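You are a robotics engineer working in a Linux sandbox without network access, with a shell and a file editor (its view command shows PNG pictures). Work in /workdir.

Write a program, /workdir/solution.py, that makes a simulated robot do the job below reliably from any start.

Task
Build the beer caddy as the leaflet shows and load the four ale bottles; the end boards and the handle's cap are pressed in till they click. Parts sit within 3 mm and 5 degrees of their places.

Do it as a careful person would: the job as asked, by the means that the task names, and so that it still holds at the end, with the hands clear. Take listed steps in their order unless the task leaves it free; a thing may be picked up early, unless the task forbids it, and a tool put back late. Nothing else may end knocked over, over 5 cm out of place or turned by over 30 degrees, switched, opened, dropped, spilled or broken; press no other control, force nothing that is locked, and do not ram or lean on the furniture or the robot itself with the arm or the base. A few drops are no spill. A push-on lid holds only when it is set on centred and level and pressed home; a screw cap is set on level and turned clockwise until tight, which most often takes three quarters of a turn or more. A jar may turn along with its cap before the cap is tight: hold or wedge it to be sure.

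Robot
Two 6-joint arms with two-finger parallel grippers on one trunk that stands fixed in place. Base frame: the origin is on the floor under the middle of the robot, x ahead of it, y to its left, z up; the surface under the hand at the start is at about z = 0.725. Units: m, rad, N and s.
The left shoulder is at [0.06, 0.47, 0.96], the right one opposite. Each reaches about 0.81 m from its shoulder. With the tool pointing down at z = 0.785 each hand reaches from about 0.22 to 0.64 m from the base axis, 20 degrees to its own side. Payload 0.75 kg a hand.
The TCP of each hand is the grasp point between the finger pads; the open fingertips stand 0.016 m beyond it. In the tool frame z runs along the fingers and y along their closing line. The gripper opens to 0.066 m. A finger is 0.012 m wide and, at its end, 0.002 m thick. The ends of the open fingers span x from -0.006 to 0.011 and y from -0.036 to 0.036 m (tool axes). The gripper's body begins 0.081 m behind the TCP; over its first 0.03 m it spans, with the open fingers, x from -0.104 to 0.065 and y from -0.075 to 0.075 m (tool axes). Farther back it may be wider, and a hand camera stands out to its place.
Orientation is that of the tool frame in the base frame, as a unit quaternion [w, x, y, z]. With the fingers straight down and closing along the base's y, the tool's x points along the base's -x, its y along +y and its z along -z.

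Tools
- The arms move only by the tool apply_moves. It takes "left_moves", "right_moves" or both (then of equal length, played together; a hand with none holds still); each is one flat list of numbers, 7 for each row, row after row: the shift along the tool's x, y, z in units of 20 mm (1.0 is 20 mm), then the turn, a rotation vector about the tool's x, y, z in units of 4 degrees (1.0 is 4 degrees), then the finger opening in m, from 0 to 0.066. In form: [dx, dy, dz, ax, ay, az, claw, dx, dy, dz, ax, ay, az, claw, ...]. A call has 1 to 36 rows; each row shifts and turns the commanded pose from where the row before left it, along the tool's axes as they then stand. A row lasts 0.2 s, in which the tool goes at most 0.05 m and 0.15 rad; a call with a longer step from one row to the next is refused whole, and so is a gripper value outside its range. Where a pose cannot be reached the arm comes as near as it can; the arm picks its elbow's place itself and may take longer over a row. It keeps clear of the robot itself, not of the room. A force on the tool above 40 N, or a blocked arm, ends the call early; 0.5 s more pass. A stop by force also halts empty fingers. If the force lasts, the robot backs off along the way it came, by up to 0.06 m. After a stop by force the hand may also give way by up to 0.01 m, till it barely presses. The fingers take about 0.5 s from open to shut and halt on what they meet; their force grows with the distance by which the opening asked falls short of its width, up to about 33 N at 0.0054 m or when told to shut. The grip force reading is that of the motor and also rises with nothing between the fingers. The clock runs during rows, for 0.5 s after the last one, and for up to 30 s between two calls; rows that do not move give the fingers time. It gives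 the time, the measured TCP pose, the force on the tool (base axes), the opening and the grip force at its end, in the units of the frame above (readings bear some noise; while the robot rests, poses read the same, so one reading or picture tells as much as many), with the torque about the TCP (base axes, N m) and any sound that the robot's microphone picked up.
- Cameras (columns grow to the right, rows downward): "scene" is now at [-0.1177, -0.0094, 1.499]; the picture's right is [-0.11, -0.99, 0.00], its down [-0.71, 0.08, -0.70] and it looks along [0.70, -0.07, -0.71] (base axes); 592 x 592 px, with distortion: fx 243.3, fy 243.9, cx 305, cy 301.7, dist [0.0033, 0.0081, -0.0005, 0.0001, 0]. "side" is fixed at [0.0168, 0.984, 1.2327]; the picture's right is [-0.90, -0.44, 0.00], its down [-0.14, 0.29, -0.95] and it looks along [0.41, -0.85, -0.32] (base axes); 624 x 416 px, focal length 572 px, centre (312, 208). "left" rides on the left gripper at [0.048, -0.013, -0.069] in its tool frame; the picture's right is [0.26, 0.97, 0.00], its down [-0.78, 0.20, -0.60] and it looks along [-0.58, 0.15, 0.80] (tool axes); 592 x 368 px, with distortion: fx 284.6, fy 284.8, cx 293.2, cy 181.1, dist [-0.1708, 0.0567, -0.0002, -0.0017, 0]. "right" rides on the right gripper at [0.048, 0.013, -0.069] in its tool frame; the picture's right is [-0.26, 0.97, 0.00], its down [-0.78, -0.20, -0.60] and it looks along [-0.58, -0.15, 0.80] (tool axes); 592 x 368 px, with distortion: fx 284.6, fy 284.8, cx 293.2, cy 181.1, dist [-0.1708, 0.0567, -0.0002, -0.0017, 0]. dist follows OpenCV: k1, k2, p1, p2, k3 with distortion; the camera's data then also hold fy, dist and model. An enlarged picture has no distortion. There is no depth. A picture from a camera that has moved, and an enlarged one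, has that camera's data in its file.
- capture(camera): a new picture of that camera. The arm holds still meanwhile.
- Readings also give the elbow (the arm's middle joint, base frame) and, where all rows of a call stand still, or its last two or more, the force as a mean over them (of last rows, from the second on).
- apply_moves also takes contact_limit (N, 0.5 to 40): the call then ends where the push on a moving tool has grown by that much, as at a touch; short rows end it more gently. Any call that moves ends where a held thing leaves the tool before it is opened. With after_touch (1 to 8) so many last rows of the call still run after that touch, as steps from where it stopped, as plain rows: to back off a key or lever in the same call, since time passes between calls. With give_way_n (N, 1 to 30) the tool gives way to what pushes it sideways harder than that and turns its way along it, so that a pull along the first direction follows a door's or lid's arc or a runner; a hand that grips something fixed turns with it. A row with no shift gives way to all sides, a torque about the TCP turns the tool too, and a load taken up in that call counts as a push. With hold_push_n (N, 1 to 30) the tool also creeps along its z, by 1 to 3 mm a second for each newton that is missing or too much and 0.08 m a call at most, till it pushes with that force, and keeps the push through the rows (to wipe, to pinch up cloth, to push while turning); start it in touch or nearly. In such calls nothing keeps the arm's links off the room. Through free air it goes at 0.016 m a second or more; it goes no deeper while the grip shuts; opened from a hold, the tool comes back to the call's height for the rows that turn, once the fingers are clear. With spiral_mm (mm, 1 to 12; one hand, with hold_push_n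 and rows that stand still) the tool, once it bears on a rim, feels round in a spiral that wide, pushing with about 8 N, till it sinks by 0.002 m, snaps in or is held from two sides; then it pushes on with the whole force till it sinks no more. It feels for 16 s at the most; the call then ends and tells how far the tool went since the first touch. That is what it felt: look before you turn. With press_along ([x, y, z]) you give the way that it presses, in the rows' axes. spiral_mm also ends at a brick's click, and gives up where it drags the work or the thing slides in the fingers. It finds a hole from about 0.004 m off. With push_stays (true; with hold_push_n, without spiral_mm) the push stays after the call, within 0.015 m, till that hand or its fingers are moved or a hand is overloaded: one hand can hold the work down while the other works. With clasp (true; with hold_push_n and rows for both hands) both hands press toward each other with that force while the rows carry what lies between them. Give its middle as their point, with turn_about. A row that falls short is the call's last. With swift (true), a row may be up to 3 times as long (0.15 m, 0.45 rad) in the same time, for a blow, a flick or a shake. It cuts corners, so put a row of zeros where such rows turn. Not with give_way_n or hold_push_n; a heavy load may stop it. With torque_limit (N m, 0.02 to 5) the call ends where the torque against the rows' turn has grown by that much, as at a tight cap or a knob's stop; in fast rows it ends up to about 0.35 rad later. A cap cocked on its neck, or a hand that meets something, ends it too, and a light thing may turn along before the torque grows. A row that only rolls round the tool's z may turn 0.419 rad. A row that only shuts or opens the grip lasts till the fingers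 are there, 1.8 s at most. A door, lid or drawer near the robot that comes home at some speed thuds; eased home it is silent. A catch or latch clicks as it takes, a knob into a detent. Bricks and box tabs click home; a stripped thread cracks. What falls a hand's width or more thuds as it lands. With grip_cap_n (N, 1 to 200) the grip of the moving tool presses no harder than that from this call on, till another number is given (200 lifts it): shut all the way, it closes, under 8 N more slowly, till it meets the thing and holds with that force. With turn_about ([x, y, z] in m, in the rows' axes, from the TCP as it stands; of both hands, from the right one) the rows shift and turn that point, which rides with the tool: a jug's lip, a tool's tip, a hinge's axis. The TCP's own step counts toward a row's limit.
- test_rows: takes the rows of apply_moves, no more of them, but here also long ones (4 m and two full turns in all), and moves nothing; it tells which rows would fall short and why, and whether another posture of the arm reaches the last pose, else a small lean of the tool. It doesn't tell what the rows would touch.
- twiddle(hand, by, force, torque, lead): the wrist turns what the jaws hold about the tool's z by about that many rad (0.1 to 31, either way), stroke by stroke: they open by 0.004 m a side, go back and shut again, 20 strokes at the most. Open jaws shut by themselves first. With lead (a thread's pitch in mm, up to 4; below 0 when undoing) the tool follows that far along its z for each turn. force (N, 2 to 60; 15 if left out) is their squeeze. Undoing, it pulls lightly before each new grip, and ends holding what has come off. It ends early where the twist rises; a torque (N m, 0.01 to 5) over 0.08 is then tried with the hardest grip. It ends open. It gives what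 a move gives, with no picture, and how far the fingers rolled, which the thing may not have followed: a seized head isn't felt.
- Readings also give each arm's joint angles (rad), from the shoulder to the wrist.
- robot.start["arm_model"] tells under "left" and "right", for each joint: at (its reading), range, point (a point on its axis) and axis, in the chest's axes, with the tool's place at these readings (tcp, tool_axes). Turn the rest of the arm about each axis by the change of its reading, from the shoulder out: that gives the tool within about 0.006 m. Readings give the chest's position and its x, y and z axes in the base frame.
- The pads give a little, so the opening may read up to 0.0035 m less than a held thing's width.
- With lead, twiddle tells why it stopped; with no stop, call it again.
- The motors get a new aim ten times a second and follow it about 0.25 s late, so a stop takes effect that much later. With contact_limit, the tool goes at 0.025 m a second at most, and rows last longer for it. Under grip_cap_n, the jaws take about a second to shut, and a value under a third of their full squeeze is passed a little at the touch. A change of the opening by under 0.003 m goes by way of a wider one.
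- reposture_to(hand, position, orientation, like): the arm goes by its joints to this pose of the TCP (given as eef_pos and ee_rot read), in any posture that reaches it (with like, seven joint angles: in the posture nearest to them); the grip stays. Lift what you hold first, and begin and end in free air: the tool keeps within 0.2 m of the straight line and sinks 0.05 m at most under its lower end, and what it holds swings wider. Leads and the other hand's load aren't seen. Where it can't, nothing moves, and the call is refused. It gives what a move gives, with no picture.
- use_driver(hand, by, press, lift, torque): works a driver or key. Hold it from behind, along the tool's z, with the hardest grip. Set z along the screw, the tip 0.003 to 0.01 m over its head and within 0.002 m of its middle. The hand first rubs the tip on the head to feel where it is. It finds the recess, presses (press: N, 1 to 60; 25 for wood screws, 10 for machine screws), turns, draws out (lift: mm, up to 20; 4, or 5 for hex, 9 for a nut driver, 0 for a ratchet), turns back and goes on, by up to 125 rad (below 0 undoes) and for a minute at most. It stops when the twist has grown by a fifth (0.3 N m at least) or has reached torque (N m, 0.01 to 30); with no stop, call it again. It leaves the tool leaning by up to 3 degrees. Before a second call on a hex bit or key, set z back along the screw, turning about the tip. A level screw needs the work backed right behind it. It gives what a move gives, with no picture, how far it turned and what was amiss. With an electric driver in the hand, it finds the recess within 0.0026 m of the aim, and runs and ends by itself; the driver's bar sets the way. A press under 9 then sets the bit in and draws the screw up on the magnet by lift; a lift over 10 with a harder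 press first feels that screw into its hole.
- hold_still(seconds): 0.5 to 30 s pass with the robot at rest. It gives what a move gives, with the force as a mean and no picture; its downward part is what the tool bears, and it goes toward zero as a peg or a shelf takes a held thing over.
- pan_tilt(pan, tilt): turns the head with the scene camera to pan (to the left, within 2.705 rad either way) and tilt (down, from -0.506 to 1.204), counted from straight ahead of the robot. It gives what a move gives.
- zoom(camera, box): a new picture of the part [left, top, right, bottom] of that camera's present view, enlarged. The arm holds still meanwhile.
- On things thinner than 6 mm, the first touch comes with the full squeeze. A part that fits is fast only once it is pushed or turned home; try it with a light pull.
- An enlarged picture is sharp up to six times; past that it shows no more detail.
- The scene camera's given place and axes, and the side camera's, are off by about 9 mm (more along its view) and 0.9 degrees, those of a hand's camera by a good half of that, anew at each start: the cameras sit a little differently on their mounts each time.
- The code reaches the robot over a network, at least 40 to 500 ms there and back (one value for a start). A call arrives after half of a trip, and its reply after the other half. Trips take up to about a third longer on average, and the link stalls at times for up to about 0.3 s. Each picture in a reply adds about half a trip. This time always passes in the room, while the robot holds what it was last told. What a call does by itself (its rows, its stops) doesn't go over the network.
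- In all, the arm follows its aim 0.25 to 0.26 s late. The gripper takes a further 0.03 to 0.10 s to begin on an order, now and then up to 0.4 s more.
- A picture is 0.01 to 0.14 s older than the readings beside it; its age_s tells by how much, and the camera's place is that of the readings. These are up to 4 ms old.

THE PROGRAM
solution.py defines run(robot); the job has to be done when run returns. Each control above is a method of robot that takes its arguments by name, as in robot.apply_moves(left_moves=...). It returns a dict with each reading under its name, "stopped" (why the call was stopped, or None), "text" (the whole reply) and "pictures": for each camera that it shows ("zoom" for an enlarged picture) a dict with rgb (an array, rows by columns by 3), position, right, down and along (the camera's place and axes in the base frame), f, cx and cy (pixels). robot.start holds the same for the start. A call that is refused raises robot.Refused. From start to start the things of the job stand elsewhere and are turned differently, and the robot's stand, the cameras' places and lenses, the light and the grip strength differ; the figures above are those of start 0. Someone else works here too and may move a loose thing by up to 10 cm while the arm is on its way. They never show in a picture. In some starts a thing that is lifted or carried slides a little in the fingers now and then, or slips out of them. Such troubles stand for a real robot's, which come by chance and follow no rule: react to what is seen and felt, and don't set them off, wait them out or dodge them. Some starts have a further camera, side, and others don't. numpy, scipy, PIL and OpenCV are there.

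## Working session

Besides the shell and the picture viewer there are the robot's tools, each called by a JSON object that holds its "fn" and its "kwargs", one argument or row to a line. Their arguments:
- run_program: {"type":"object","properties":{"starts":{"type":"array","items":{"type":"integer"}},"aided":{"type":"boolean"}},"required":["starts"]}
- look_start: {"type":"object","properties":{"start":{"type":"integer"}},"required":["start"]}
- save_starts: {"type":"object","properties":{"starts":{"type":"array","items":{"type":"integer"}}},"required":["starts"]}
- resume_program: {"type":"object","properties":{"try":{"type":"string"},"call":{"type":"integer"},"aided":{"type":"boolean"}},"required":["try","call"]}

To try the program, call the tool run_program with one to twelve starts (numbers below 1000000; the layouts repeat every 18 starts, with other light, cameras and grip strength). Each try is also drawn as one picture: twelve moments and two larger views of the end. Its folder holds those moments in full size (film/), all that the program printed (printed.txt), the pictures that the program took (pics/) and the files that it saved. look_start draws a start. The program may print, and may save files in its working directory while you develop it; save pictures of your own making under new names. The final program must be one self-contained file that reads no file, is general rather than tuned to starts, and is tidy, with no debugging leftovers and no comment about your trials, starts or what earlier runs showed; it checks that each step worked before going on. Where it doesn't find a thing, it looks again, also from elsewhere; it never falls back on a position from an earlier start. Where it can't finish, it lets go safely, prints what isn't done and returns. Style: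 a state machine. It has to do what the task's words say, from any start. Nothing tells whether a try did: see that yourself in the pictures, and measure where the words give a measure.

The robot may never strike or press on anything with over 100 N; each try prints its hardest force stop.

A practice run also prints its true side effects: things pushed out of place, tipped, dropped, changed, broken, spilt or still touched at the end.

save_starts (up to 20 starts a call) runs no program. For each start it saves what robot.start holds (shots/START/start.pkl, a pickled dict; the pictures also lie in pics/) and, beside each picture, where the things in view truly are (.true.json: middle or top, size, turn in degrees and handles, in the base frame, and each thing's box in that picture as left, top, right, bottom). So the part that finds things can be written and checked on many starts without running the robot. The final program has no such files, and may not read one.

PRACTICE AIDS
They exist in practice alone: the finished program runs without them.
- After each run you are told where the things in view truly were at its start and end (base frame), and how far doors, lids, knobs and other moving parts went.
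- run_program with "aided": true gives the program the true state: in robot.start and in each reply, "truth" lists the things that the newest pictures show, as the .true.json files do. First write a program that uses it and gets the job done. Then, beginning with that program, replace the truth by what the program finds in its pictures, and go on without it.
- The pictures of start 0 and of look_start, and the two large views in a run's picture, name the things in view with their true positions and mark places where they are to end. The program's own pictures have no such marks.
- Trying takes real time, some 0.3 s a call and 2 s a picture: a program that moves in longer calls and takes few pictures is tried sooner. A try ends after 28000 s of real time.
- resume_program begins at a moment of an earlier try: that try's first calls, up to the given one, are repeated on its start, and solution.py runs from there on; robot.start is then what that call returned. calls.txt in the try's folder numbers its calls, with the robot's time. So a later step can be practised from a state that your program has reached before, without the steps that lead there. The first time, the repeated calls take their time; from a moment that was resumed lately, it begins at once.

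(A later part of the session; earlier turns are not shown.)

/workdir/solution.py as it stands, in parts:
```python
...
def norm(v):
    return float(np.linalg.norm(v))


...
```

{"fn": "run_program", "kwargs": {
  "starts": [184,185,186,187,188,189,190,191,192,193,194,195]
}}

```text
start 184: the program ran to its end; ended at 2225 s after 898 calls; force stops 0; side effects: none; picture: runs/061_start184/film.png
truly, at the start (base frame, m): caddy base middle [0.413, 0.104, 0.736], turned -92.0 degrees; caddy slat middle [0.345, 0.343, 0.753], turned -88.0 degrees; caddy slat middle [0.39, 0.344, 0.753], turned -88.0 degrees; caddy handle middle [0.29, 0.336, 0.751], turned 2.0 degrees; ale bottle middle [0.364, -0.076, 0.828], turned -69.0 degrees; ale bottle middle [0.449, -0.171, 0.828], turned 153.0 degrees; ale bottle middle [0.459, -0.063, 0.828], turned -98.0 degrees; ale bottle middle [0.253, -0.228, 0.828], turned -80.0 degrees; caddy end board middle [0.437, 0.346, 0.837], turned 2.0 degrees; caddy end board middle [0.486, 0.347, 0.837], turned 2.0 degrees; handle end cap middle [0.268, -0.051, 0.734], turned -147.0 degrees; salt mill base middle [0.45, -0.495, 0.766], turned -90.0 degrees; parts rack middle [0.385, 0.344, 0.745], turned -88.0 degrees; leaflet middle [0.626, -0.495, 0.83], turned -90.0 degrees; leaflet middle [0.631, 0.147, 0.83], turned -89.0 degrees; mill drawer middle [0.328, -0.37, 0.746], turned -90.0 degrees
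truly, at the end (base frame, m): caddy base middle [0.328, 0.093, 0.736], turned -90.0 degrees; caddy slat middle [0.408, 0.093, 0.807], turned -90.0 degrees; caddy slat middle [0.25, 0.093, 0.807], turned -90.0 degrees; caddy handle middle [0.328, 0.093, 0.918], turned 0.0 degrees; ale bottle middle [0.368, 0.129, 0.836], turned -40.0 degrees; ale bottle middle [0.288, 0.126, 0.836], turned -147.0 degrees; ale bottle middle [0.287, 0.059, 0.836], turned -84.0 degrees; ale bottle middle [0.368, 0.058, 0.836], turned -27.0 degrees; caddy end board middle [0.329, 0.011, 0.838], turned -90.0 degrees; caddy end board middle [0.328, 0.175, 0.838], turned -90.0 degrees; handle end cap middle [0.329, -0.007, 0.918], turned -180.0 degrees; mill drawer middle [0.328, -0.37, 0.746], turned -90.0 degrees; mill spindle middle [0.465, -0.28, 0.791], turned -90.0 degrees; mill hopper middle [0.34, -0.275, 0.752], turned -90.0 degrees; parts rack middle [0.384, 0.344, 0.745], turned -88.0 degrees; salt mill base middle [0.45, -0.495, 0.766], turned -90.0 degrees
FIND_PARTS: a bottle isn't found
FIND_PARTS: a bottle isn't found
FIND_PARTS: a bottle isn't found
FIND_PARTS: a bottle isn't found
FIND_PARTS: a bottle isn't found
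CARRY: stopped in row 12 (left hand): the held thing left the tool; the commanded pose is now the measured one
GRASP: the bottle is no longer seen where it was
The caddy is built and loaded.

start 185: the program ran to its end; ended at 1459 s after 670 calls; force stops 0; side effects: none; picture: runs/061_start185/film.png
truly, at the start (base frame, m): caddy base middle [0.476, 0.016, 0.736], turned -89.0 degrees; caddy slat middle [0.373, 0.239, 0.753], turned -90.0 degrees; caddy slat middle [0.418, 0.238, 0.753], turned -90.0 degrees; caddy handle middle [0.318, 0.234, 0.751], turned -1.0 degrees; ale bottle middle [0.313, -0.098, 0.828], turned -74.0 degrees; ale bottle middle [0.301, -0.283, 0.828], turned -144.0 degrees; ale bottle middle [0.525, -0.149, 0.828], turned 37.0 degrees; ale bottle middle [0.437, -0.202, 0.828], turned 90.0 degrees; caddy end board middle [0.465, 0.238, 0.837], turned 0.0 degrees; caddy end board middle [0.515, 0.237, 0.837], turned 0.0 degrees; handle end cap middle [0.341, -0.173, 0.734], turned -24.0 degrees; parts rack middle [0.413, 0.238, 0.745], turned -90.0 degrees; mill hopper middle [0.39, -0.375, 0.752], turned -90.0 degrees; whole butter stick middle [0.34, 0.45, 0.747], turned -90.0 degrees; egg middle [0.707, 0.398, 1.076], turned 17.0 degrees; side plate middle [0.715, 0.4, 1.06], turned 90.0 degrees
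truly, at the end (base frame, m): caddy base middle [0.368, 0.018, 0.736], turned -91.0 degrees; caddy slat middle [0.447, 0.015, 0.807], turned -91.0 degrees; caddy slat middle [0.289, 0.02, 0.807], turned -92.0 degrees; caddy handle middle [0.368, 0.018, 0.918], turned -1.0 degrees; ale bottle middle [0.325, -0.015, 0.836], turned -60.0 degrees; ale bottle middle [0.409, 0.052, 0.836], turned -71.0 degrees; ale bottle middle [0.327, 0.055, 0.836], turned 64.0 degrees; ale bottle middle [0.408, -0.019, 0.836], turned 113.0 degrees; caddy end board middle [0.366, -0.064, 0.838], turned 88.0 degrees; caddy end board middle [0.37, 0.1, 0.838], turned -91.0 degrees; handle end cap middle [0.366, -0.082, 0.918], turned -1.0 degrees; mill spindle middle [0.515, -0.38, 0.791], turned -90.0 degrees; mill hopper middle [0.39, -0.375, 0.752], turned -90.0 degrees; whole butter stick middle [0.34, 0.45, 0.747], turned -90.0 degrees; mill drawer middle [0.378, -0.47, 0.746], turned -90.0 degrees; egg middle [0.707, 0.398, 1.076], turned 17.0 degrees
The caddy is built and loaded.

start 186: the program ran to its end; ended at 1764 s after 653 calls; force stops 0; side effects: none; picture: runs/061_start186/film.png
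truly, at the start (base frame, m): caddy base middle [0.471, -0.029, 0.736], turned -94.0 degrees; caddy slat middle [0.39, 0.202, 0.753], turned -90.0 degrees; caddy slat middle [0.435, 0.202, 0.753], turned -90.0 degrees; caddy handle middle [0.335, 0.196, 0.751], turned 0.0 degrees; ale bottle middle [0.296, -0.005, 0.828], turned -19.0 degrees; ale bottle middle [0.313, -0.107, 0.828], turned 57.0 degrees; ale bottle middle [0.467, -0.211, 0.828], turned -100.0 degrees; ale bottle middle [0.418, -0.332, 0.828], turned 149.0 degrees; caddy end board middle [0.482, 0.203, 0.837], turned 0.0 degrees; caddy end board middle [0.532, 0.203, 0.837], turned 0.0 degrees; handle end cap middle [0.364, -0.226, 0.734], turned 75.0 degrees; parts rack middle [0.43, 0.202, 0.745], turned -90.0 degrees; mill hopper middle [0.39, -0.425, 0.752], turned -90.0 degrees; leaflet middle [0.676, -0.035, 0.83], turned -90.0 degrees; whole butter stick middle [0.34, 0.4, 0.747], turned -90.0 degrees; mill spindle middle [0.515, -0.43, 0.791], turned -90.0 degrees
truly, at the end (base frame, m): caddy base middle [0.354, -0.019, 0.736], turned -90.0 degrees; caddy slat middle [0.433, -0.018, 0.807], turned -90.0 degrees; caddy slat middle [0.274, -0.019, 0.807], turned -90.0 degrees; caddy handle middle [0.354, -0.018, 0.918], turned 0.0 degrees; ale bottle middle [0.312, -0.055, 0.836], turned -34.0 degrees; ale bottle middle [0.311, 0.015, 0.836], turned 72.0 degrees; ale bottle middle [0.394, -0.054, 0.836], turned -84.0 degrees; ale bottle middle [0.394, 0.015, 0.836], turned -121.0 degrees; caddy end board middle [0.354, -0.101, 0.838], turned -90.0 degrees; caddy end board middle [0.353, 0.063, 0.838], turned 91.0 degrees; handle end cap middle [0.354, -0.118, 0.918], turned 0.0 degrees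; mill hopper middle [0.39, -0.425, 0.752], turned -90.0 degrees; whole butter stick middle [0.34, 0.4, 0.747], turned -90.0 degrees; mill spindle middle [0.515, -0.43, 0.791], turned -90.0 degrees; butter board middle [0.34, 0.445, 0.728], turned -90.0 degrees; half butter stick middle [0.34, 0.522, 0.747], turned -90.0 degrees
The caddy is built and loaded.

start 187: the program ran to its end; ended at 1877 s after 792 calls; force stops 0; side effects: none; picture: runs/061_start187/film.png
truly, at the start (base frame, m): caddy base middle [0.513, -0.034, 0.736], turned -91.0 degrees; caddy slat middle [0.458, 0.198, 0.753], turned -89.0 degrees; caddy slat middle [0.503, 0.199, 0.753], turned -89.0 degrees; caddy handle middle [0.403, 0.191, 0.751], turned 1.0 degrees; ale bottle middle [0.391, -0.219, 0.828], turned 72.0 degrees; ale bottle middle [0.479, -0.319, 0.828], turned -75.0 degrees; ale bottle middle [0.549, -0.206, 0.828], turned 41.0 degrees; ale bottle middle [0.599, -0.332, 0.828], turned -80.0 degrees; caddy end board middle [0.55, 0.199, 0.837], turned 1.0 degrees; caddy end board middle [0.6, 0.2, 0.837], turned 1.0 degrees; handle end cap middle [0.472, -0.182, 0.734], turned 79.0 degrees; parts rack middle [0.498, 0.198, 0.745], turned -89.0 degrees; salt mill base middle [0.55, -0.645, 0.766], turned -90.0 degrees; mill drawer middle [0.428, -0.52, 0.746], turned -90.0 degrees; whole butter stick middle [0.39, 0.4, 0.747], turned -90.0 degrees; mill hopper middle [0.44, -0.425, 0.752], turned -90.0 degrees
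truly, at the end (base frame, m): caddy base middle [0.413, -0.032, 0.736], turned -92.0 degrees; caddy slat middle [0.492, -0.035, 0.807], turned -92.0 degrees; caddy slat middle [0.334, -0.029, 0.807], turned -92.0 degrees; caddy handle middle [0.413, -0.031, 0.918], turned -2.0 degrees; ale bottle middle [0.373, 0.004, 0.836], turned 114.0 degrees; ale bottle middle [0.456, 0.001, 0.836], turned 12.0 degrees; ale bottle middle [0.452, -0.067, 0.836], turned 55.0 degrees; ale bottle middle [0.369, -0.066, 0.836], turned -67.0 degrees; caddy end board middle [0.41, -0.114, 0.838], turned -92.0 degrees; caddy end board middle [0.416, 0.05, 0.838], turned 88.0 degrees; handle end cap middle [0.409, -0.132, 0.918], turned -2.0 degrees; whole butter stick middle [0.39, 0.4, 0.747], turned -90.0 degrees; mill hopper middle [0.44, -0.425, 0.752], turned -90.0 degrees; butter board middle [0.39, 0.445, 0.728], turned -90.0 degrees; half butter stick middle [0.39, 0.522, 0.747], turned -90.0 degrees; mill drawer middle [0.428, -0.52, 0.746], turned -90.0 degrees
CHOOSE: there is no place to put the cap aside
GRASP: the cap is no longer seen where it was
GRASP: the cap is no longer seen where it was
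GRASP: the cap is no longer seen where it was
GRASP: the cap is no longer seen where it was
GRASP: the fingers slid along the board
CARRY: stopped in row 8 (left hand): the held thing left the tool; the commanded pose is now the measured one
GRASP: stopped in row 12 (left hand): the held thing left the tool; the commanded pose is now the measured one
The caddy is built and loaded.

start 188: the program ran to its end; ended at 1717 s after 756 calls; force stops 0; side effects: none; picture: runs/061_start188/film.png
truly, at the start (base frame, m): caddy base middle [0.469, -0.107, 0.736], turned -91.0 degrees; caddy slat middle [0.399, 0.146, 0.753], turned -93.0 degrees; caddy slat middle [0.444, 0.143, 0.753], turned -93.0 degrees; caddy handle middle [0.344, 0.143, 0.751], turned -3.0 degrees; ale bottle middle [0.534, -0.302, 0.828], turned 65.0 degrees; ale bottle middle [0.44, -0.368, 0.828], turned -74.0 degrees; ale bottle middle [0.334, -0.266, 0.828], turned 92.0 degrees; ale bottle middle [0.311, -0.149, 0.828], turned -67.0 degrees; caddy end board middle [0.491, 0.14, 0.837], turned -3.0 degrees; caddy end board middle [0.541, 0.137, 0.837], turned -3.0 degrees; handle end cap middle [0.445, -0.259, 0.734], turned -45.0 degrees; parts rack middle [0.439, 0.143, 0.745], turned -93.0 degrees; steel mixing bowl middle [0.75, -0.27, 1.112], turned 90.0 degrees; mill spindle middle [0.515, -0.48, 0.791], turned -90.0 degrees; mill hopper middle [0.39, -0.475, 0.752], turned -90.0 degrees; spindle rest middle [0.515, -0.48, 0.733], turned -90.0 degrees
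truly, at the end (base frame, m): caddy base middle [0.36, -0.082, 0.736], turned -91.0 degrees; caddy slat middle [0.439, -0.083, 0.807], turned -91.0 degrees; caddy slat middle [0.281, -0.081, 0.807], turned -91.0 degrees; caddy handle middle [0.36, -0.082, 0.918], turned -1.0 degrees; ale bottle middle [0.319, -0.047, 0.836], turned 123.0 degrees; ale bottle middle [0.4, -0.048, 0.836], turned -45.0 degrees; ale bottle middle [0.399, -0.118, 0.836], turned 116.0 degrees; ale bottle middle [0.318, -0.117, 0.836], turned -125.0 degrees; caddy end board middle [0.359, -0.164, 0.838], turned -91.0 degrees; caddy end board middle [0.362, 0.0, 0.838], turned 89.0 degrees; handle end cap middle [0.359, -0.182, 0.918], turned 179.0 degrees; whole butter stick middle [0.34, 0.35, 0.747], turned -90.0 degrees; half butter stick middle [0.34, 0.472, 0.747], turned -90.0 degrees; mill hopper middle [0.39, -0.475, 0.752], turned -90.0 degrees; microwave dish middle [0.44, 0.395, 0.748], turned -90.0 degrees; butter board middle [0.34, 0.395, 0.728], turned -90.0 degrees
FIND_PARTS: a bottle isn't found
CARRY: stopped in row 9 (right hand): the held thing left the tool; the commanded pose is now the measured one
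GRASP: stopped in row 11 (right hand): the held thing left the tool; the commanded pose is now the measured one
GRASP: the bottle is no longer seen where it was
RECOVER: a bottle isn't found
The caddy is built and loaded.

start 189: the program ran to its end; ended at 1455 s after 710 calls; force stops 1, the hardest at 40 N; side effects: none; picture: runs/061_start189/film.png
truly, at the start (base frame, m): caddy base middle [0.432, 0.051, 0.736], turned 0.0 degrees; caddy slat middle [0.397, 0.3, 0.753], turned -90.0 degrees; caddy slat middle [0.442, 0.3, 0.753], turned -90.0 degrees; caddy handle middle [0.342, 0.295, 0.751], turned 0.0 degrees; ale bottle middle [0.394, -0.127, 0.828], turned -68.0 degrees; ale bottle middle [0.383, -0.216, 0.828], turned -173.0 degrees; ale bottle middle [0.522, -0.099, 0.828], turned -67.0 degrees; ale bottle middle [0.539, -0.215, 0.828], turned -75.0 degrees; caddy end board middle [0.489, 0.3, 0.837], turned 0.0 degrees; caddy end board middle [0.539, 0.3, 0.837], turned 0.0 degrees; handle end cap middle [0.314, -0.174, 0.734], turned -6.0 degrees; mill hopper middle [0.39, -0.325, 0.752], turned -90.0 degrees; mill spindle middle [0.515, -0.33, 0.791], turned -90.0 degrees; spindle rest middle [0.515, -0.33, 0.733], turned -90.0 degrees; mill drawer middle [0.378, -0.42, 0.746], turned -90.0 degrees; burr ring middle [0.515, -0.425, 0.735], turned -90.0 degrees
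truly, at the end (base frame, m): caddy base middle [0.362, 0.05, 0.736], turned -91.0 degrees; caddy slat middle [0.441, 0.049, 0.807], turned -91.0 degrees; caddy slat middle [0.282, 0.05, 0.807], turned -91.0 degrees; caddy handle middle [0.362, 0.052, 0.918], turned -1.0 degrees; ale bottle middle [0.402, 0.085, 0.836], turned -7.0 degrees; ale bottle middle [0.403, 0.013, 0.836], turned -113.0 degrees; ale bottle middle [0.321, 0.086, 0.836], turned -40.0 degrees; ale bottle middle [0.32, 0.016, 0.836], turned -68.0 degrees; caddy end board middle [0.361, -0.032, 0.838], turned 89.0 degrees; caddy end board middle [0.363, 0.132, 0.838], turned 89.0 degrees; handle end cap middle [0.36, -0.048, 0.918], turned 179.0 degrees; mill hopper middle [0.39, -0.325, 0.752], turned -90.0 degrees; mill drawer middle [0.378, -0.42, 0.746], turned -90.0 degrees; mill spindle middle [0.515, -0.33, 0.791], turned -90.0 degrees; whole butter stick middle [0.34, 0.5, 0.747], turned -90.0 degrees; parts rack middle [0.438, 0.3, 0.745], turned -90.0 degrees
FIT: stopped in row 8 (left hand): the held thing left the tool; the commanded pose is now the measured one
FIT: stopped in row 5 (right hand): the force on the tool passed its limit at 40 N (the readings are from after the stop); the commanded pose is now the measured one
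PLAN: there is no way to move the bottle
The caddy is built and loaded.

start 190: the program ran to its end; ended at 1378 s after 659 calls; force stops 0; side effects: none; picture: runs/061_start190/film.png
truly, at the start (base frame, m): caddy base middle [0.471, 0.022, 0.736], turned -88.0 degrees; caddy slat middle [0.385, 0.242, 0.753], turned -88.0 degrees; caddy slat middle [0.43, 0.243, 0.753], turned -88.0 degrees; caddy handle middle [0.33, 0.235, 0.751], turned 2.0 degrees; ale bottle middle [0.319, -0.082, 0.828], turned -7.0 degrees; ale bottle middle [0.428, -0.273, 0.828], turned 172.0 degrees; ale bottle middle [0.394, -0.167, 0.828], turned 179.0 degrees; ale bottle middle [0.494, -0.139, 0.828], turned -176.0 degrees; caddy end board middle [0.477, 0.244, 0.837], turned 2.0 degrees; caddy end board middle [0.527, 0.246, 0.837], turned 2.0 degrees; handle end cap middle [0.321, -0.244, 0.734], turned -6.0 degrees; mill hopper middle [0.39, -0.375, 0.752], turned -90.0 degrees; mill spindle middle [0.515, -0.38, 0.791], turned -90.0 degrees; parts rack middle [0.425, 0.243, 0.745], turned -88.0 degrees; spindle rest middle [0.515, -0.38, 0.733], turned -90.0 degrees; leaflet middle [0.682, 0.03, 0.829], turned -90.0 degrees
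truly, at the end (base frame, m): caddy base middle [0.362, 0.005, 0.736], turned -90.0 degrees; caddy slat middle [0.441, 0.006, 0.807], turned -90.0 degrees; caddy slat middle [0.283, 0.005, 0.807], turned -90.0 degrees; caddy handle middle [0.362, 0.006, 0.918], turned 0.0 degrees; ale bottle middle [0.319, -0.03, 0.836], turned -8.0 degrees; ale bottle middle [0.402, -0.031, 0.836], turned -143.0 degrees; ale bottle middle [0.401, 0.04, 0.836], turned -137.0 degrees; ale bottle middle [0.32, 0.041, 0.836], turned -116.0 degrees; caddy end board middle [0.362, -0.077, 0.838], turned 90.0 degrees; caddy end board middle [0.362, 0.087, 0.838], turned 90.0 degrees; handle end cap middle [0.362, -0.094, 0.918], turned 0.0 degrees; mill hopper middle [0.39, -0.375, 0.752], turned -90.0 degrees; whole butter stick middle [0.34, 0.45, 0.747], turned -90.0 degrees; mill spindle middle [0.515, -0.38, 0.791], turned -90.0 degrees; mill drawer middle [0.378, -0.47, 0.746], turned -90.0 degrees; butter board middle [0.34, 0.495, 0.728], turned -90.0 degrees
GRASP: the cap is no longer seen where it was
The caddy is built and loaded.

start 191: the program ran to its end; ended at 1631 s after 655 calls; force stops 0; side effects: none; picture: runs/061_start191/film.png
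truly, at the start (base frame, m): caddy base middle [0.515, 0.065, 0.736], turned -90.0 degrees; caddy slat middle [0.43, 0.295, 0.753], turned -87.0 degrees; caddy slat middle [0.475, 0.297, 0.753], turned -87.0 degrees; caddy handle middle [0.376, 0.287, 0.751], turned 3.0 degrees; ale bottle middle [0.401, -0.096, 0.828], turned 81.0 degrees; ale bottle middle [0.565, -0.191, 0.828], turned -89.0 degrees; ale bottle middle [0.57, -0.088, 0.828], turned 78.0 degrees; ale bottle middle [0.42, -0.239, 0.828], turned -75.0 degrees; caddy end board middle [0.522, 0.3, 0.837], turned 3.0 degrees; caddy end board middle [0.572, 0.303, 0.837], turned 3.0 degrees; handle end cap middle [0.469, -0.108, 0.734], turned -173.0 degrees; parts rack middle [0.47, 0.297, 0.745], turned -87.0 degrees; whole butter stick middle [0.39, 0.5, 0.747], turned -90.0 degrees; microwave dish middle [0.49, 0.545, 0.748], turned -90.0 degrees; mill hopper middle [0.44, -0.325, 0.752], turned -90.0 degrees; butter board middle [0.39, 0.545, 0.728], turned -90.0 degrees
truly, at the end (base frame, m): caddy base middle [0.407, 0.051, 0.736], turned -89.0 degrees; caddy slat middle [0.486, 0.052, 0.807], turned -89.0 degrees; caddy slat middle [0.328, 0.05, 0.807], turned -89.0 degrees; caddy handle middle [0.407, 0.051, 0.918], turned 1.0 degrees; ale bottle middle [0.448, 0.018, 0.836], turned 111.0 degrees; ale bottle middle [0.365, 0.015, 0.836], turned -74.0 degrees; ale bottle middle [0.364, 0.084, 0.836], turned 94.0 degrees; ale bottle middle [0.447, 0.087, 0.836], turned 16.0 degrees; caddy end board middle [0.408, -0.031, 0.838], turned 91.0 degrees; caddy end board middle [0.406, 0.133, 0.838], turned 91.0 degrees; handle end cap middle [0.408, -0.049, 0.918], turned 1.0 degrees; mill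 hopper middle [0.44, -0.325, 0.752], turned -90.0 degrees; mill drawer middle [0.428, -0.42, 0.746], turned -90.0 degrees; whole butter stick middle [0.39, 0.5, 0.747], turned -90.0 degrees; mill spindle middle [0.565, -0.33, 0.791], turned -90.0 degrees; parts rack middle [0.471, 0.297, 0.745], turned -87.0 degrees
The caddy is built and loaded.

start 192: the program ran to its end; ended at 1412 s after 659 calls; force stops 0; side effects: none; picture: runs/061_start192/film.png
truly, at the start (base frame, m): caddy base middle [0.477, -0.053, 0.736], turned -94.0 degrees; caddy slat middle [0.382, 0.191, 0.753], turned -86.0 degrees; caddy slat middle [0.427, 0.194, 0.753], turned -86.0 degrees; caddy handle middle [0.327, 0.182, 0.751], turned 4.0 degrees; ale bottle middle [0.489, -0.211, 0.828], turned 178.0 degrees; ale bottle middle [0.368, -0.239, 0.828], turned -167.0 degrees; ale bottle middle [0.309, -0.114, 0.828], turned 149.0 degrees; ale bottle middle [0.582, -0.345, 0.828], turned -163.0 degrees; caddy end board middle [0.474, 0.197, 0.837], turned 4.0 degrees; caddy end board middle [0.524, 0.2, 0.837], turned 4.0 degrees; handle end cap middle [0.353, -0.328, 0.734], turned -139.0 degrees; parts rack middle [0.422, 0.193, 0.745], turned -86.0 degrees; mill hopper middle [0.39, -0.425, 0.752], turned -90.0 degrees; mill spindle middle [0.515, -0.43, 0.791], turned -90.0 degrees; whole butter stick middle [0.34, 0.4, 0.747], turned -90.0 degrees; spindle rest middle [0.515, -0.43, 0.733], turned -90.0 degrees
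truly, at the end (base frame, m): caddy base middle [0.361, -0.029, 0.736], turned -91.0 degrees; caddy slat middle [0.44, -0.03, 0.807], turned -91.0 degrees; caddy slat middle [0.282, -0.027, 0.807], turned -91.0 degrees; caddy handle middle [0.361, -0.028, 0.918], turned -1.0 degrees; ale bottle middle [0.402, 0.005, 0.836], turned -153.0 degrees; ale bottle middle [0.321, 0.007, 0.836], turned -92.0 degrees; ale bottle middle [0.401, -0.066, 0.836], turned 118.0 degrees; ale bottle middle [0.319, -0.064, 0.836], turned -149.0 degrees; caddy end board middle [0.359, -0.11, 0.838], turned -91.0 degrees; caddy end board middle [0.363, 0.053, 0.838], turned 89.0 degrees; handle end cap middle [0.359, -0.128, 0.918], turned 179.0 degrees; mill hopper middle [0.39, -0.425, 0.752], turned -90.0 degrees; whole butter stick middle [0.34, 0.4, 0.747], turned -90.0 degrees; mill spindle middle [0.515, -0.43, 0.791], turned -90.0 degrees; butter board middle [0.34, 0.445, 0.728], turned -90.0 degrees; microwave dish middle [0.44, 0.445, 0.748], turned -90.0 degrees
GRASP: the base is no longer seen where it was
The caddy is built and loaded.

start 193: the program ran to its end; ended at 1386 s after 633 calls; force stops 0; side effects: none; picture: runs/061_start193/film.png
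truly, at the start (base frame, m): caddy base middle [0.483, -0.089, 0.736], turned -91.0 degrees; caddy slat middle [0.447, 0.15, 0.753], turned -90.0 degrees; caddy slat middle [0.492, 0.15, 0.753], turned -90.0 degrees; caddy handle middle [0.392, 0.145, 0.751], turned 0.0 degrees; ale bottle middle [0.46, -0.273, 0.828], turned -5.0 degrees; ale bottle middle [0.438, -0.362, 0.828], turned -123.0 degrees; ale bottle middle [0.564, -0.258, 0.828], turned -57.0 degrees; ale bottle middle [0.61, -0.396, 0.828], turned -89.0 degrees; caddy end board middle [0.539, 0.15, 0.837], turned 0.0 degrees; caddy end board middle [0.589, 0.15, 0.837], turned 0.0 degrees; handle end cap middle [0.341, -0.033, 0.734], turned -72.0 degrees; parts rack middle [0.487, 0.15, 0.745], turned -90.0 degrees; mill drawer middle [0.428, -0.57, 0.746], turned -90.0 degrees; whole butter stick middle [0.39, 0.35, 0.747], turned -90.0 degrees; salt mill base middle [0.55, -0.695, 0.766], turned -90.0 degrees; mill hopper middle [0.44, -0.475, 0.752], turned -90.0 degrees
truly, at the end (base frame, m): caddy base middle [0.41, -0.073, 0.736], turned -92.0 degrees; caddy slat middle [0.489, -0.077, 0.807], turned -92.0 degrees; caddy slat middle [0.331, -0.07, 0.807], turned -92.0 degrees; caddy handle middle [0.41, -0.073, 0.918], turned -2.0 degrees; ale bottle middle [0.451, -0.04, 0.836], turned 39.0 degrees; ale bottle middle [0.448, -0.11, 0.836], turned -94.0 degrees; ale bottle middle [0.37, -0.038, 0.836], turned -29.0 degrees; ale bottle middle [0.366, -0.107, 0.836], turned -76.0 degrees; caddy end board middle [0.406, -0.155, 0.838], turned -93.0 degrees; caddy end board middle [0.413, 0.009, 0.838], turned 88.0 degrees; handle end cap middle [0.406, -0.173, 0.918], turned -2.0 degrees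; whole butter stick middle [0.39, 0.35, 0.747], turned -90.0 degrees; mill hopper middle [0.44, -0.475, 0.752], turned -90.0 degrees; half butter stick middle [0.39, 0.472, 0.747], turned -90.0 degrees; butter board middle [0.39, 0.395, 0.728], turned -90.0 degrees; microwave dish middle [0.49, 0.395, 0.748], turned -90.0 degrees
GRASP: the cap is no longer seen where it was
The caddy is built and loaded.

start 194: the program ran to its end; ended at 1759 s after 673 calls; force stops 0; side effects: none; picture: runs/061_start194/film.png
truly, at the start (base frame, m): caddy base middle [0.563, -0.087, 0.736], turned -92.0 degrees; caddy slat middle [0.479, 0.146, 0.753], turned -95.0 degrees; caddy slat middle [0.523, 0.142, 0.753], turned -95.0 degrees; caddy handle middle [0.423, 0.145, 0.751], turned -5.0 degrees; ale bottle middle [0.51, -0.246, 0.828], turned 161.0 degrees; ale bottle middle [0.445, -0.347, 0.828], turned 6.0 degrees; ale bottle middle [0.607, -0.264, 0.828], turned -73.0 degrees; ale bottle middle [0.637, -0.387, 0.828], turned 7.0 degrees; caddy end board middle [0.57, 0.138, 0.837], turned -5.0 degrees; caddy end board middle [0.62, 0.134, 0.837], turned -5.0 degrees; handle end cap middle [0.424, -0.042, 0.734], turned -113.0 degrees; vent plug middle [0.427, 0.59, 0.74], turned -90.0 degrees; plug rest middle [0.427, 0.59, 0.731], turned -90.0 degrees; mill drawer middle [0.478, -0.57, 0.746], turned -90.0 degrees; half butter stick middle [0.44, 0.472, 0.747], turned -90.0 degrees; fluted pan middle [0.57, 0.695, 0.734], turned -90.0 degrees
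truly, at the end (base frame, m): caddy base middle [0.458, -0.082, 0.736], turned -91.0 degrees; caddy slat middle [0.536, -0.083, 0.807], turned -91.0 degrees; caddy slat middle [0.378, -0.08, 0.807], turned -91.0 degrees; caddy handle middle [0.458, -0.081, 0.918], turned -1.0 degrees; ale bottle middle [0.417, -0.044, 0.836], turned 130.0 degrees; ale bottle middle [0.498, -0.048, 0.836], turned 110.0 degrees; ale bottle middle [0.497, -0.118, 0.836], turned -59.0 degrees; ale bottle middle [0.415, -0.116, 0.836], turned 22.0 degrees; caddy end board middle [0.456, -0.164, 0.838], turned -91.0 degrees; caddy end board middle [0.459, 0.0, 0.838], turned 89.0 degrees; handle end cap middle [0.455, -0.181, 0.918], turned -1.0 degrees; whole butter stick middle [0.44, 0.35, 0.747], turned -90.0 degrees; half butter stick middle [0.44, 0.472, 0.747], turned -90.0 degrees; butter board middle [0.44, 0.395, 0.728], turned -90.0 degrees; mill hopper middle [0.49, -0.475, 0.752], turned -90.0 degrees; microwave dish middle [0.54, 0.395, 0.748], turned -90.0 degrees
GRASP: the left arm can't get there
The caddy is built and loaded.

start 195: the program ran to its end; ended at 1443 s after 654 calls; force stops 0; side effects: none; picture: runs/061_start195/film.png
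truly, at the start (base frame, m): caddy base middle [0.529, 0.062, 0.736], turned -92.0 degrees; caddy slat middle [0.444, 0.294, 0.753], turned -89.0 degrees; caddy slat middle [0.489, 0.295, 0.753], turned -89.0 degrees; caddy handle middle [0.389, 0.287, 0.751], turned 1.0 degrees; ale bottle middle [0.453, -0.203, 0.828], turned 158.0 degrees; ale bottle middle [0.363, 0.056, 0.828], turned 55.0 degrees; ale bottle middle [0.511, -0.106, 0.828], turned -47.0 degrees; ale bottle middle [0.602, -0.245, 0.828], turned -6.0 degrees; caddy end board middle [0.536, 0.296, 0.837], turned 1.0 degrees; caddy end board middle [0.586, 0.298, 0.837], turned 1.0 degrees; handle end cap middle [0.396, -0.033, 0.734], turned 82.0 degrees; parts rack middle [0.484, 0.295, 0.745], turned -89.0 degrees; mill hopper middle [0.44, -0.325, 0.752], turned -90.0 degrees; mill spindle middle [0.565, -0.33, 0.791], turned -90.0 degrees; spindle rest middle [0.565, -0.33, 0.733], turned -90.0 degrees
truly, at the end (base frame, m): caddy base middle [0.408, 0.044, 0.736], turned -90.0 degrees; caddy slat middle [0.487, 0.044, 0.807], turned -90.0 degrees; caddy slat middle [0.329, 0.045, 0.807], turned -90.0 degrees; caddy handle middle [0.408, 0.045, 0.918], turned 0.0 degrees; ale bottle middle [0.448, 0.078, 0.836], turned -128.0 degrees; ale bottle middle [0.366, 0.079, 0.836], turned 39.0 degrees; ale bottle middle [0.448, 0.008, 0.836], turned -17.0 degrees; ale bottle middle [0.367, 0.008, 0.836], turned 8.0 degrees; caddy end board middle [0.408, -0.038, 0.838], turned 90.0 degrees; caddy end board middle [0.409, 0.126, 0.838], turned 89.0 degrees; handle end cap middle [0.408, -0.055, 0.918], turned 180.0 degrees; mill hopper middle [0.44, -0.325, 0.752], turned -90.0 degrees;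 whole butter stick middle [0.39, 0.5, 0.747], turned -90.0 degrees; mill drawer middle [0.428, -0.42, 0.746], turned -90.0 degrees; mill spindle middle [0.565, -0.33, 0.791], turned -90.0 degrees; butter board middle [0.39, 0.545, 0.728], turned -90.0 degrees
The caddy is built and loaded.
```

```bash
cd /workdir; ls runs/061_start184 | head; head -c 600 runs/061_start184/calls.txt; echo; for s in $(seq 184 195); do d=runs/061_start$s; echo "$s clicks $(grep -ci click $d/calls.txt) thuds $(grep -ci thud $d/calls.txt) left-the-tool $(grep -c 'left the tool' $d/printed.txt)"; done
cat > /tmp/meas.py <<'E'
import numpy as np
D={
184:((.328,.093,-90),[(.408,.093),(.25,.093)],(.328,.093),[(.368,.129),(.288,.126),(.287,.059),(.368,.058)],[(.329,.011),(.328,.175)],(.329,-.007)),
185:((.368,.018,-91),[(.447,.015),(.289,.02)],(.368,.018),[(.325,-.015),(.409,.052),(.327,.055),(.408,-.019)],[(.366,-.064),(.37,.1)],(.366,-.082)),
186:((.354,-.019,-90),[(.433,-.018),(.274,-.019)],(.354,-.018),[(.312,-.055),(.311,.015),(.394,-.054),(.394,.015)],[(.354,-.101),(.353,.063)],(.354,-.118)),
187:((.413,-.032,-92),[(.492,-.035),(.334,-.029)],(.413,-.031),[(.373,.004),(.456,.001),(.452,-.067),(.369,-.066)],[(.41,-.114),(.416,.05)],(.409,-.132)),
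188:((.36,-.082,-91),[(.439,-.083),(.281,-.081)],(.36,-.082),[(.319,-.047),(.4,-.048),(.399,-.118),(.318,-.117)],[(.359,-.164),(.362,0)],(.359,-.182)),
189:((.362,.05,-91),[(.441,.049),(.282,.05)],(.362,.052),[(.402,.085),(.403,.013),(.321,.086),(.32,.016)],[(.361,-.032),(.363,.132)],(.36,-.048)),
190:((.362,.005,-90),[(.441,.006),(.283,.005)],(.362,.006),[(.319,-.03),(.402,-.031),(.401,.04),(.32,.041)],[(.362,-.077),(.362,.087)],(.362,-.094)),
191:((.407,.051,-89),[(.486,.052),(.328,.05)],(.407,.051),[(.448,.018),(.365,.015),(.364,.084),(.447,.087)],[(.408,-.031),(.406,.133)],(.408,-.049)),
192:((.361,-.029,-91),[(.44,-.03),(.282,-.027)],(.361,-.028),[(.402,.005),(.321,.007),(.401,-.066),(.319,-.064)],[(.359,-.11),(.363,.053)],(.359,-.128)),
193:((.41,-.073,-92),[(.489,-.077),(.331,-.07)],(.41,-.073),[(.451,-.04),(.448,-.11),(.37,-.038),(.366,-.107)],[(.406,-.155),(.413,.009)],(.406,-.173)),
194:((.458,-.082,-91),[(.536,-.083),(.378,-.08)],(.458,-.081),[(.417,-.044),(.498,-.048),(.497,-.118),(.415,-.116)],[(.456,-.164),(.459,0)],(.455,-.181)),
195:((.408,.044,-90),[(.487,.044),(.329,.045)],(.408,.045),[(.448,.078),(.366,.079),(.448,.008),(.367,.008)],[(.408,-.038),(.409,.126)],(.408,-.055))}
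for s,(b,sl,h,bo,bd,c) in D.items():
    a=np.radians(b[2]+90);R=np.array([[np.cos(a),np.sin(a)],[-np.sin(a),np.cos(a)]])
    L=lambda p:np.abs((np.array(p)-b[:2])@R.T*1000)
    e=lambda p,n:np.linalg.norm(L(p).reshape(-1,2)-n,axis=1).max()
    print(s,"slats %.1f boards %.1f handle %.1f cap %.1f"%(e(sl,(79,0)),e(bd,(0,82)),e(h,(0,0)),e(c,(0,100))),"bottles",L(bo).round(0).tolist())
E
python3 /tmp/meas.py; grep -n -i "pocket\|WELL" solution.py | head
```

```text
calls.txt
film
film.png
pics
printed.txt
solution.py
1 0.2 s zoom
2 0.7 s zoom
3 1.2 s zoom
4 3.0 s zoom
5 4.4 s zoom
6 9.8 s apply_moves
7 15.4 s apply_moves
8 15.7 s zoom
9 18.4 s apply_moves
10 18.6 s zoom
11 23.7 s apply_moves
12 24.1 s zoom
13 27.7 s apply_moves
14 27.9 s zoom
15 33.7 s apply_moves
16 34.0 s zoom
17 40.2 s apply_moves
18 44.5 s apply_moves
19 44.7 s zoom
20 48.5 s apply_moves
21 48.8 s zoom
22 54.5 s apply_moves
23 54.8 s zoom
24 59.1 s apply_moves
25 59.3 s zoom
26 59.8 s zoom
27 60.5 s zoom
28 61.1 s zoom
29 66.0 s zoom
30 74.0 s apply_moves
31 77.3 s apply_moves
32 77.6 s zoom
33 81.5 s apply_moves
34 81.8 s zoom
35 82.8
184 clicks 0 thuds 0 left-the-tool 1
185 clicks 0 thuds 0 left-the-tool 0
186 clicks 0 thuds 0 left-the-tool 0
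187 clicks 0 thuds 0 left-the-tool 2
188 clicks 0 thuds 0 left-the-tool 2
189 clicks 0 thuds 0 left-the-tool 1
190 clicks 0 thuds 0 left-the-tool 0
191 clicks 0 thuds 0 left-the-tool 0
192 clicks 0 thuds 0 left-the-tool 0
193 clicks 0 thuds 0 left-the-tool 0
194 clicks 0 thuds 0 left-the-tool 0
195 clicks 0 thuds 0 left-the-tool 0
184 slats 1.0 boards 1.0 handle 0.0 cap 1.0 bottles [[40.0, 36.0], [40.0, 33.0], [41.0, 34.0], [40.0, 35.0]]
185 slats 1.6 boards 0.6 handle 0.0 cap 0.3 bottles [[42.0, 34.0], [40.0, 35.0], [42.0, 36.0], [41.0, 36.0]]
186 slats 1.0 boards 1.0 handle 1.0 cap 1.0 bottles [[42.0, 36.0], [43.0, 34.0], [40.0, 35.0], [40.0, 34.0]]
187 slats 0.2 boards 0.1 handle 1.0 cap 0.5 bottles [[41.0, 35.0], [42.0, 34.0], [40.0, 34.0], [43.0, 36.0]]
188 slats 0.4 boards 0.6 handle 0.0 cap 0.7 bottles [[42.0, 34.0], [39.0, 35.0], [40.0, 35.0], [41.0, 36.0]]
189 slats 1.7 boards 0.4 handle 2.0 cap 2.0 bottles [[39.0, 36.0], [42.0, 36.0], [42.0, 35.0], [41.0, 35.0]]
190 slats 1.0 boards 0.0 handle 1.0 cap 1.0 bottles [[43.0, 35.0], [40.0, 36.0], [39.0, 35.0], [42.0, 36.0]]
191 slats 0.4 boards 0.4 handle 0.0 cap 0.7 bottles [[40.0, 34.0], [43.0, 35.0], [42.0, 34.0], [41.0, 35.0]]
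192 slats 0.6 boards 1.1 handle 1.0 cap 1.0 bottles [[40.0, 35.0], [41.0, 35.0], [41.0, 36.0], [41.0, 36.0]]
193 slats 1.2 boards 1.1 handle 0.0 cap 0.5 bottles [[40.0, 34.0], [39.0, 36.0], [41.0, 34.0], [43.0, 36.0]]
194 slats 1.2 boards 0.6 handle 1.0 cap 1.6 bottles [[42.0, 37.0], [39.0, 35.0], [40.0, 35.0], [42.0, 35.0]]
195 slats 1.0 boards 1.0 handle 1.0 cap 1.0 bottles [[40.0, 34.0], [42.0, 35.0], [40.0, 36.0], [41.0, 36.0]]
766:        """Of the frames that describe the part equally well, takes the one nearest to T."""
1155:    def stroke(self, T, *pushes, pace=0.005, dwell=2):
1162:        return self.rows([*path] + [path[-1]] * dwell + [q + thrust] * bool(dwell))
1362:        """Takes the arm's camera to where it sees the parts well and looks at them."""
1412:    """How well a picture would tell where a part is at focus, or one against another."""
1463:    """How well the pixels of a picture match each colour."""
1478:        """How well the colours bear out that the first member, with the others on it, has each pose."""
1488:        """How well the picture's edges follow the shape's in each of some poses that are turned alike."""
2018:        self.play(*(self.arm.stroke(shift(by) @ start, pace=0.008, dwell=0) for by in arc[1:]))
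2123:    def bear(self, depth, force, aside=ZERO, lean=ZERO, drag=ZERO, dwell=2):
```

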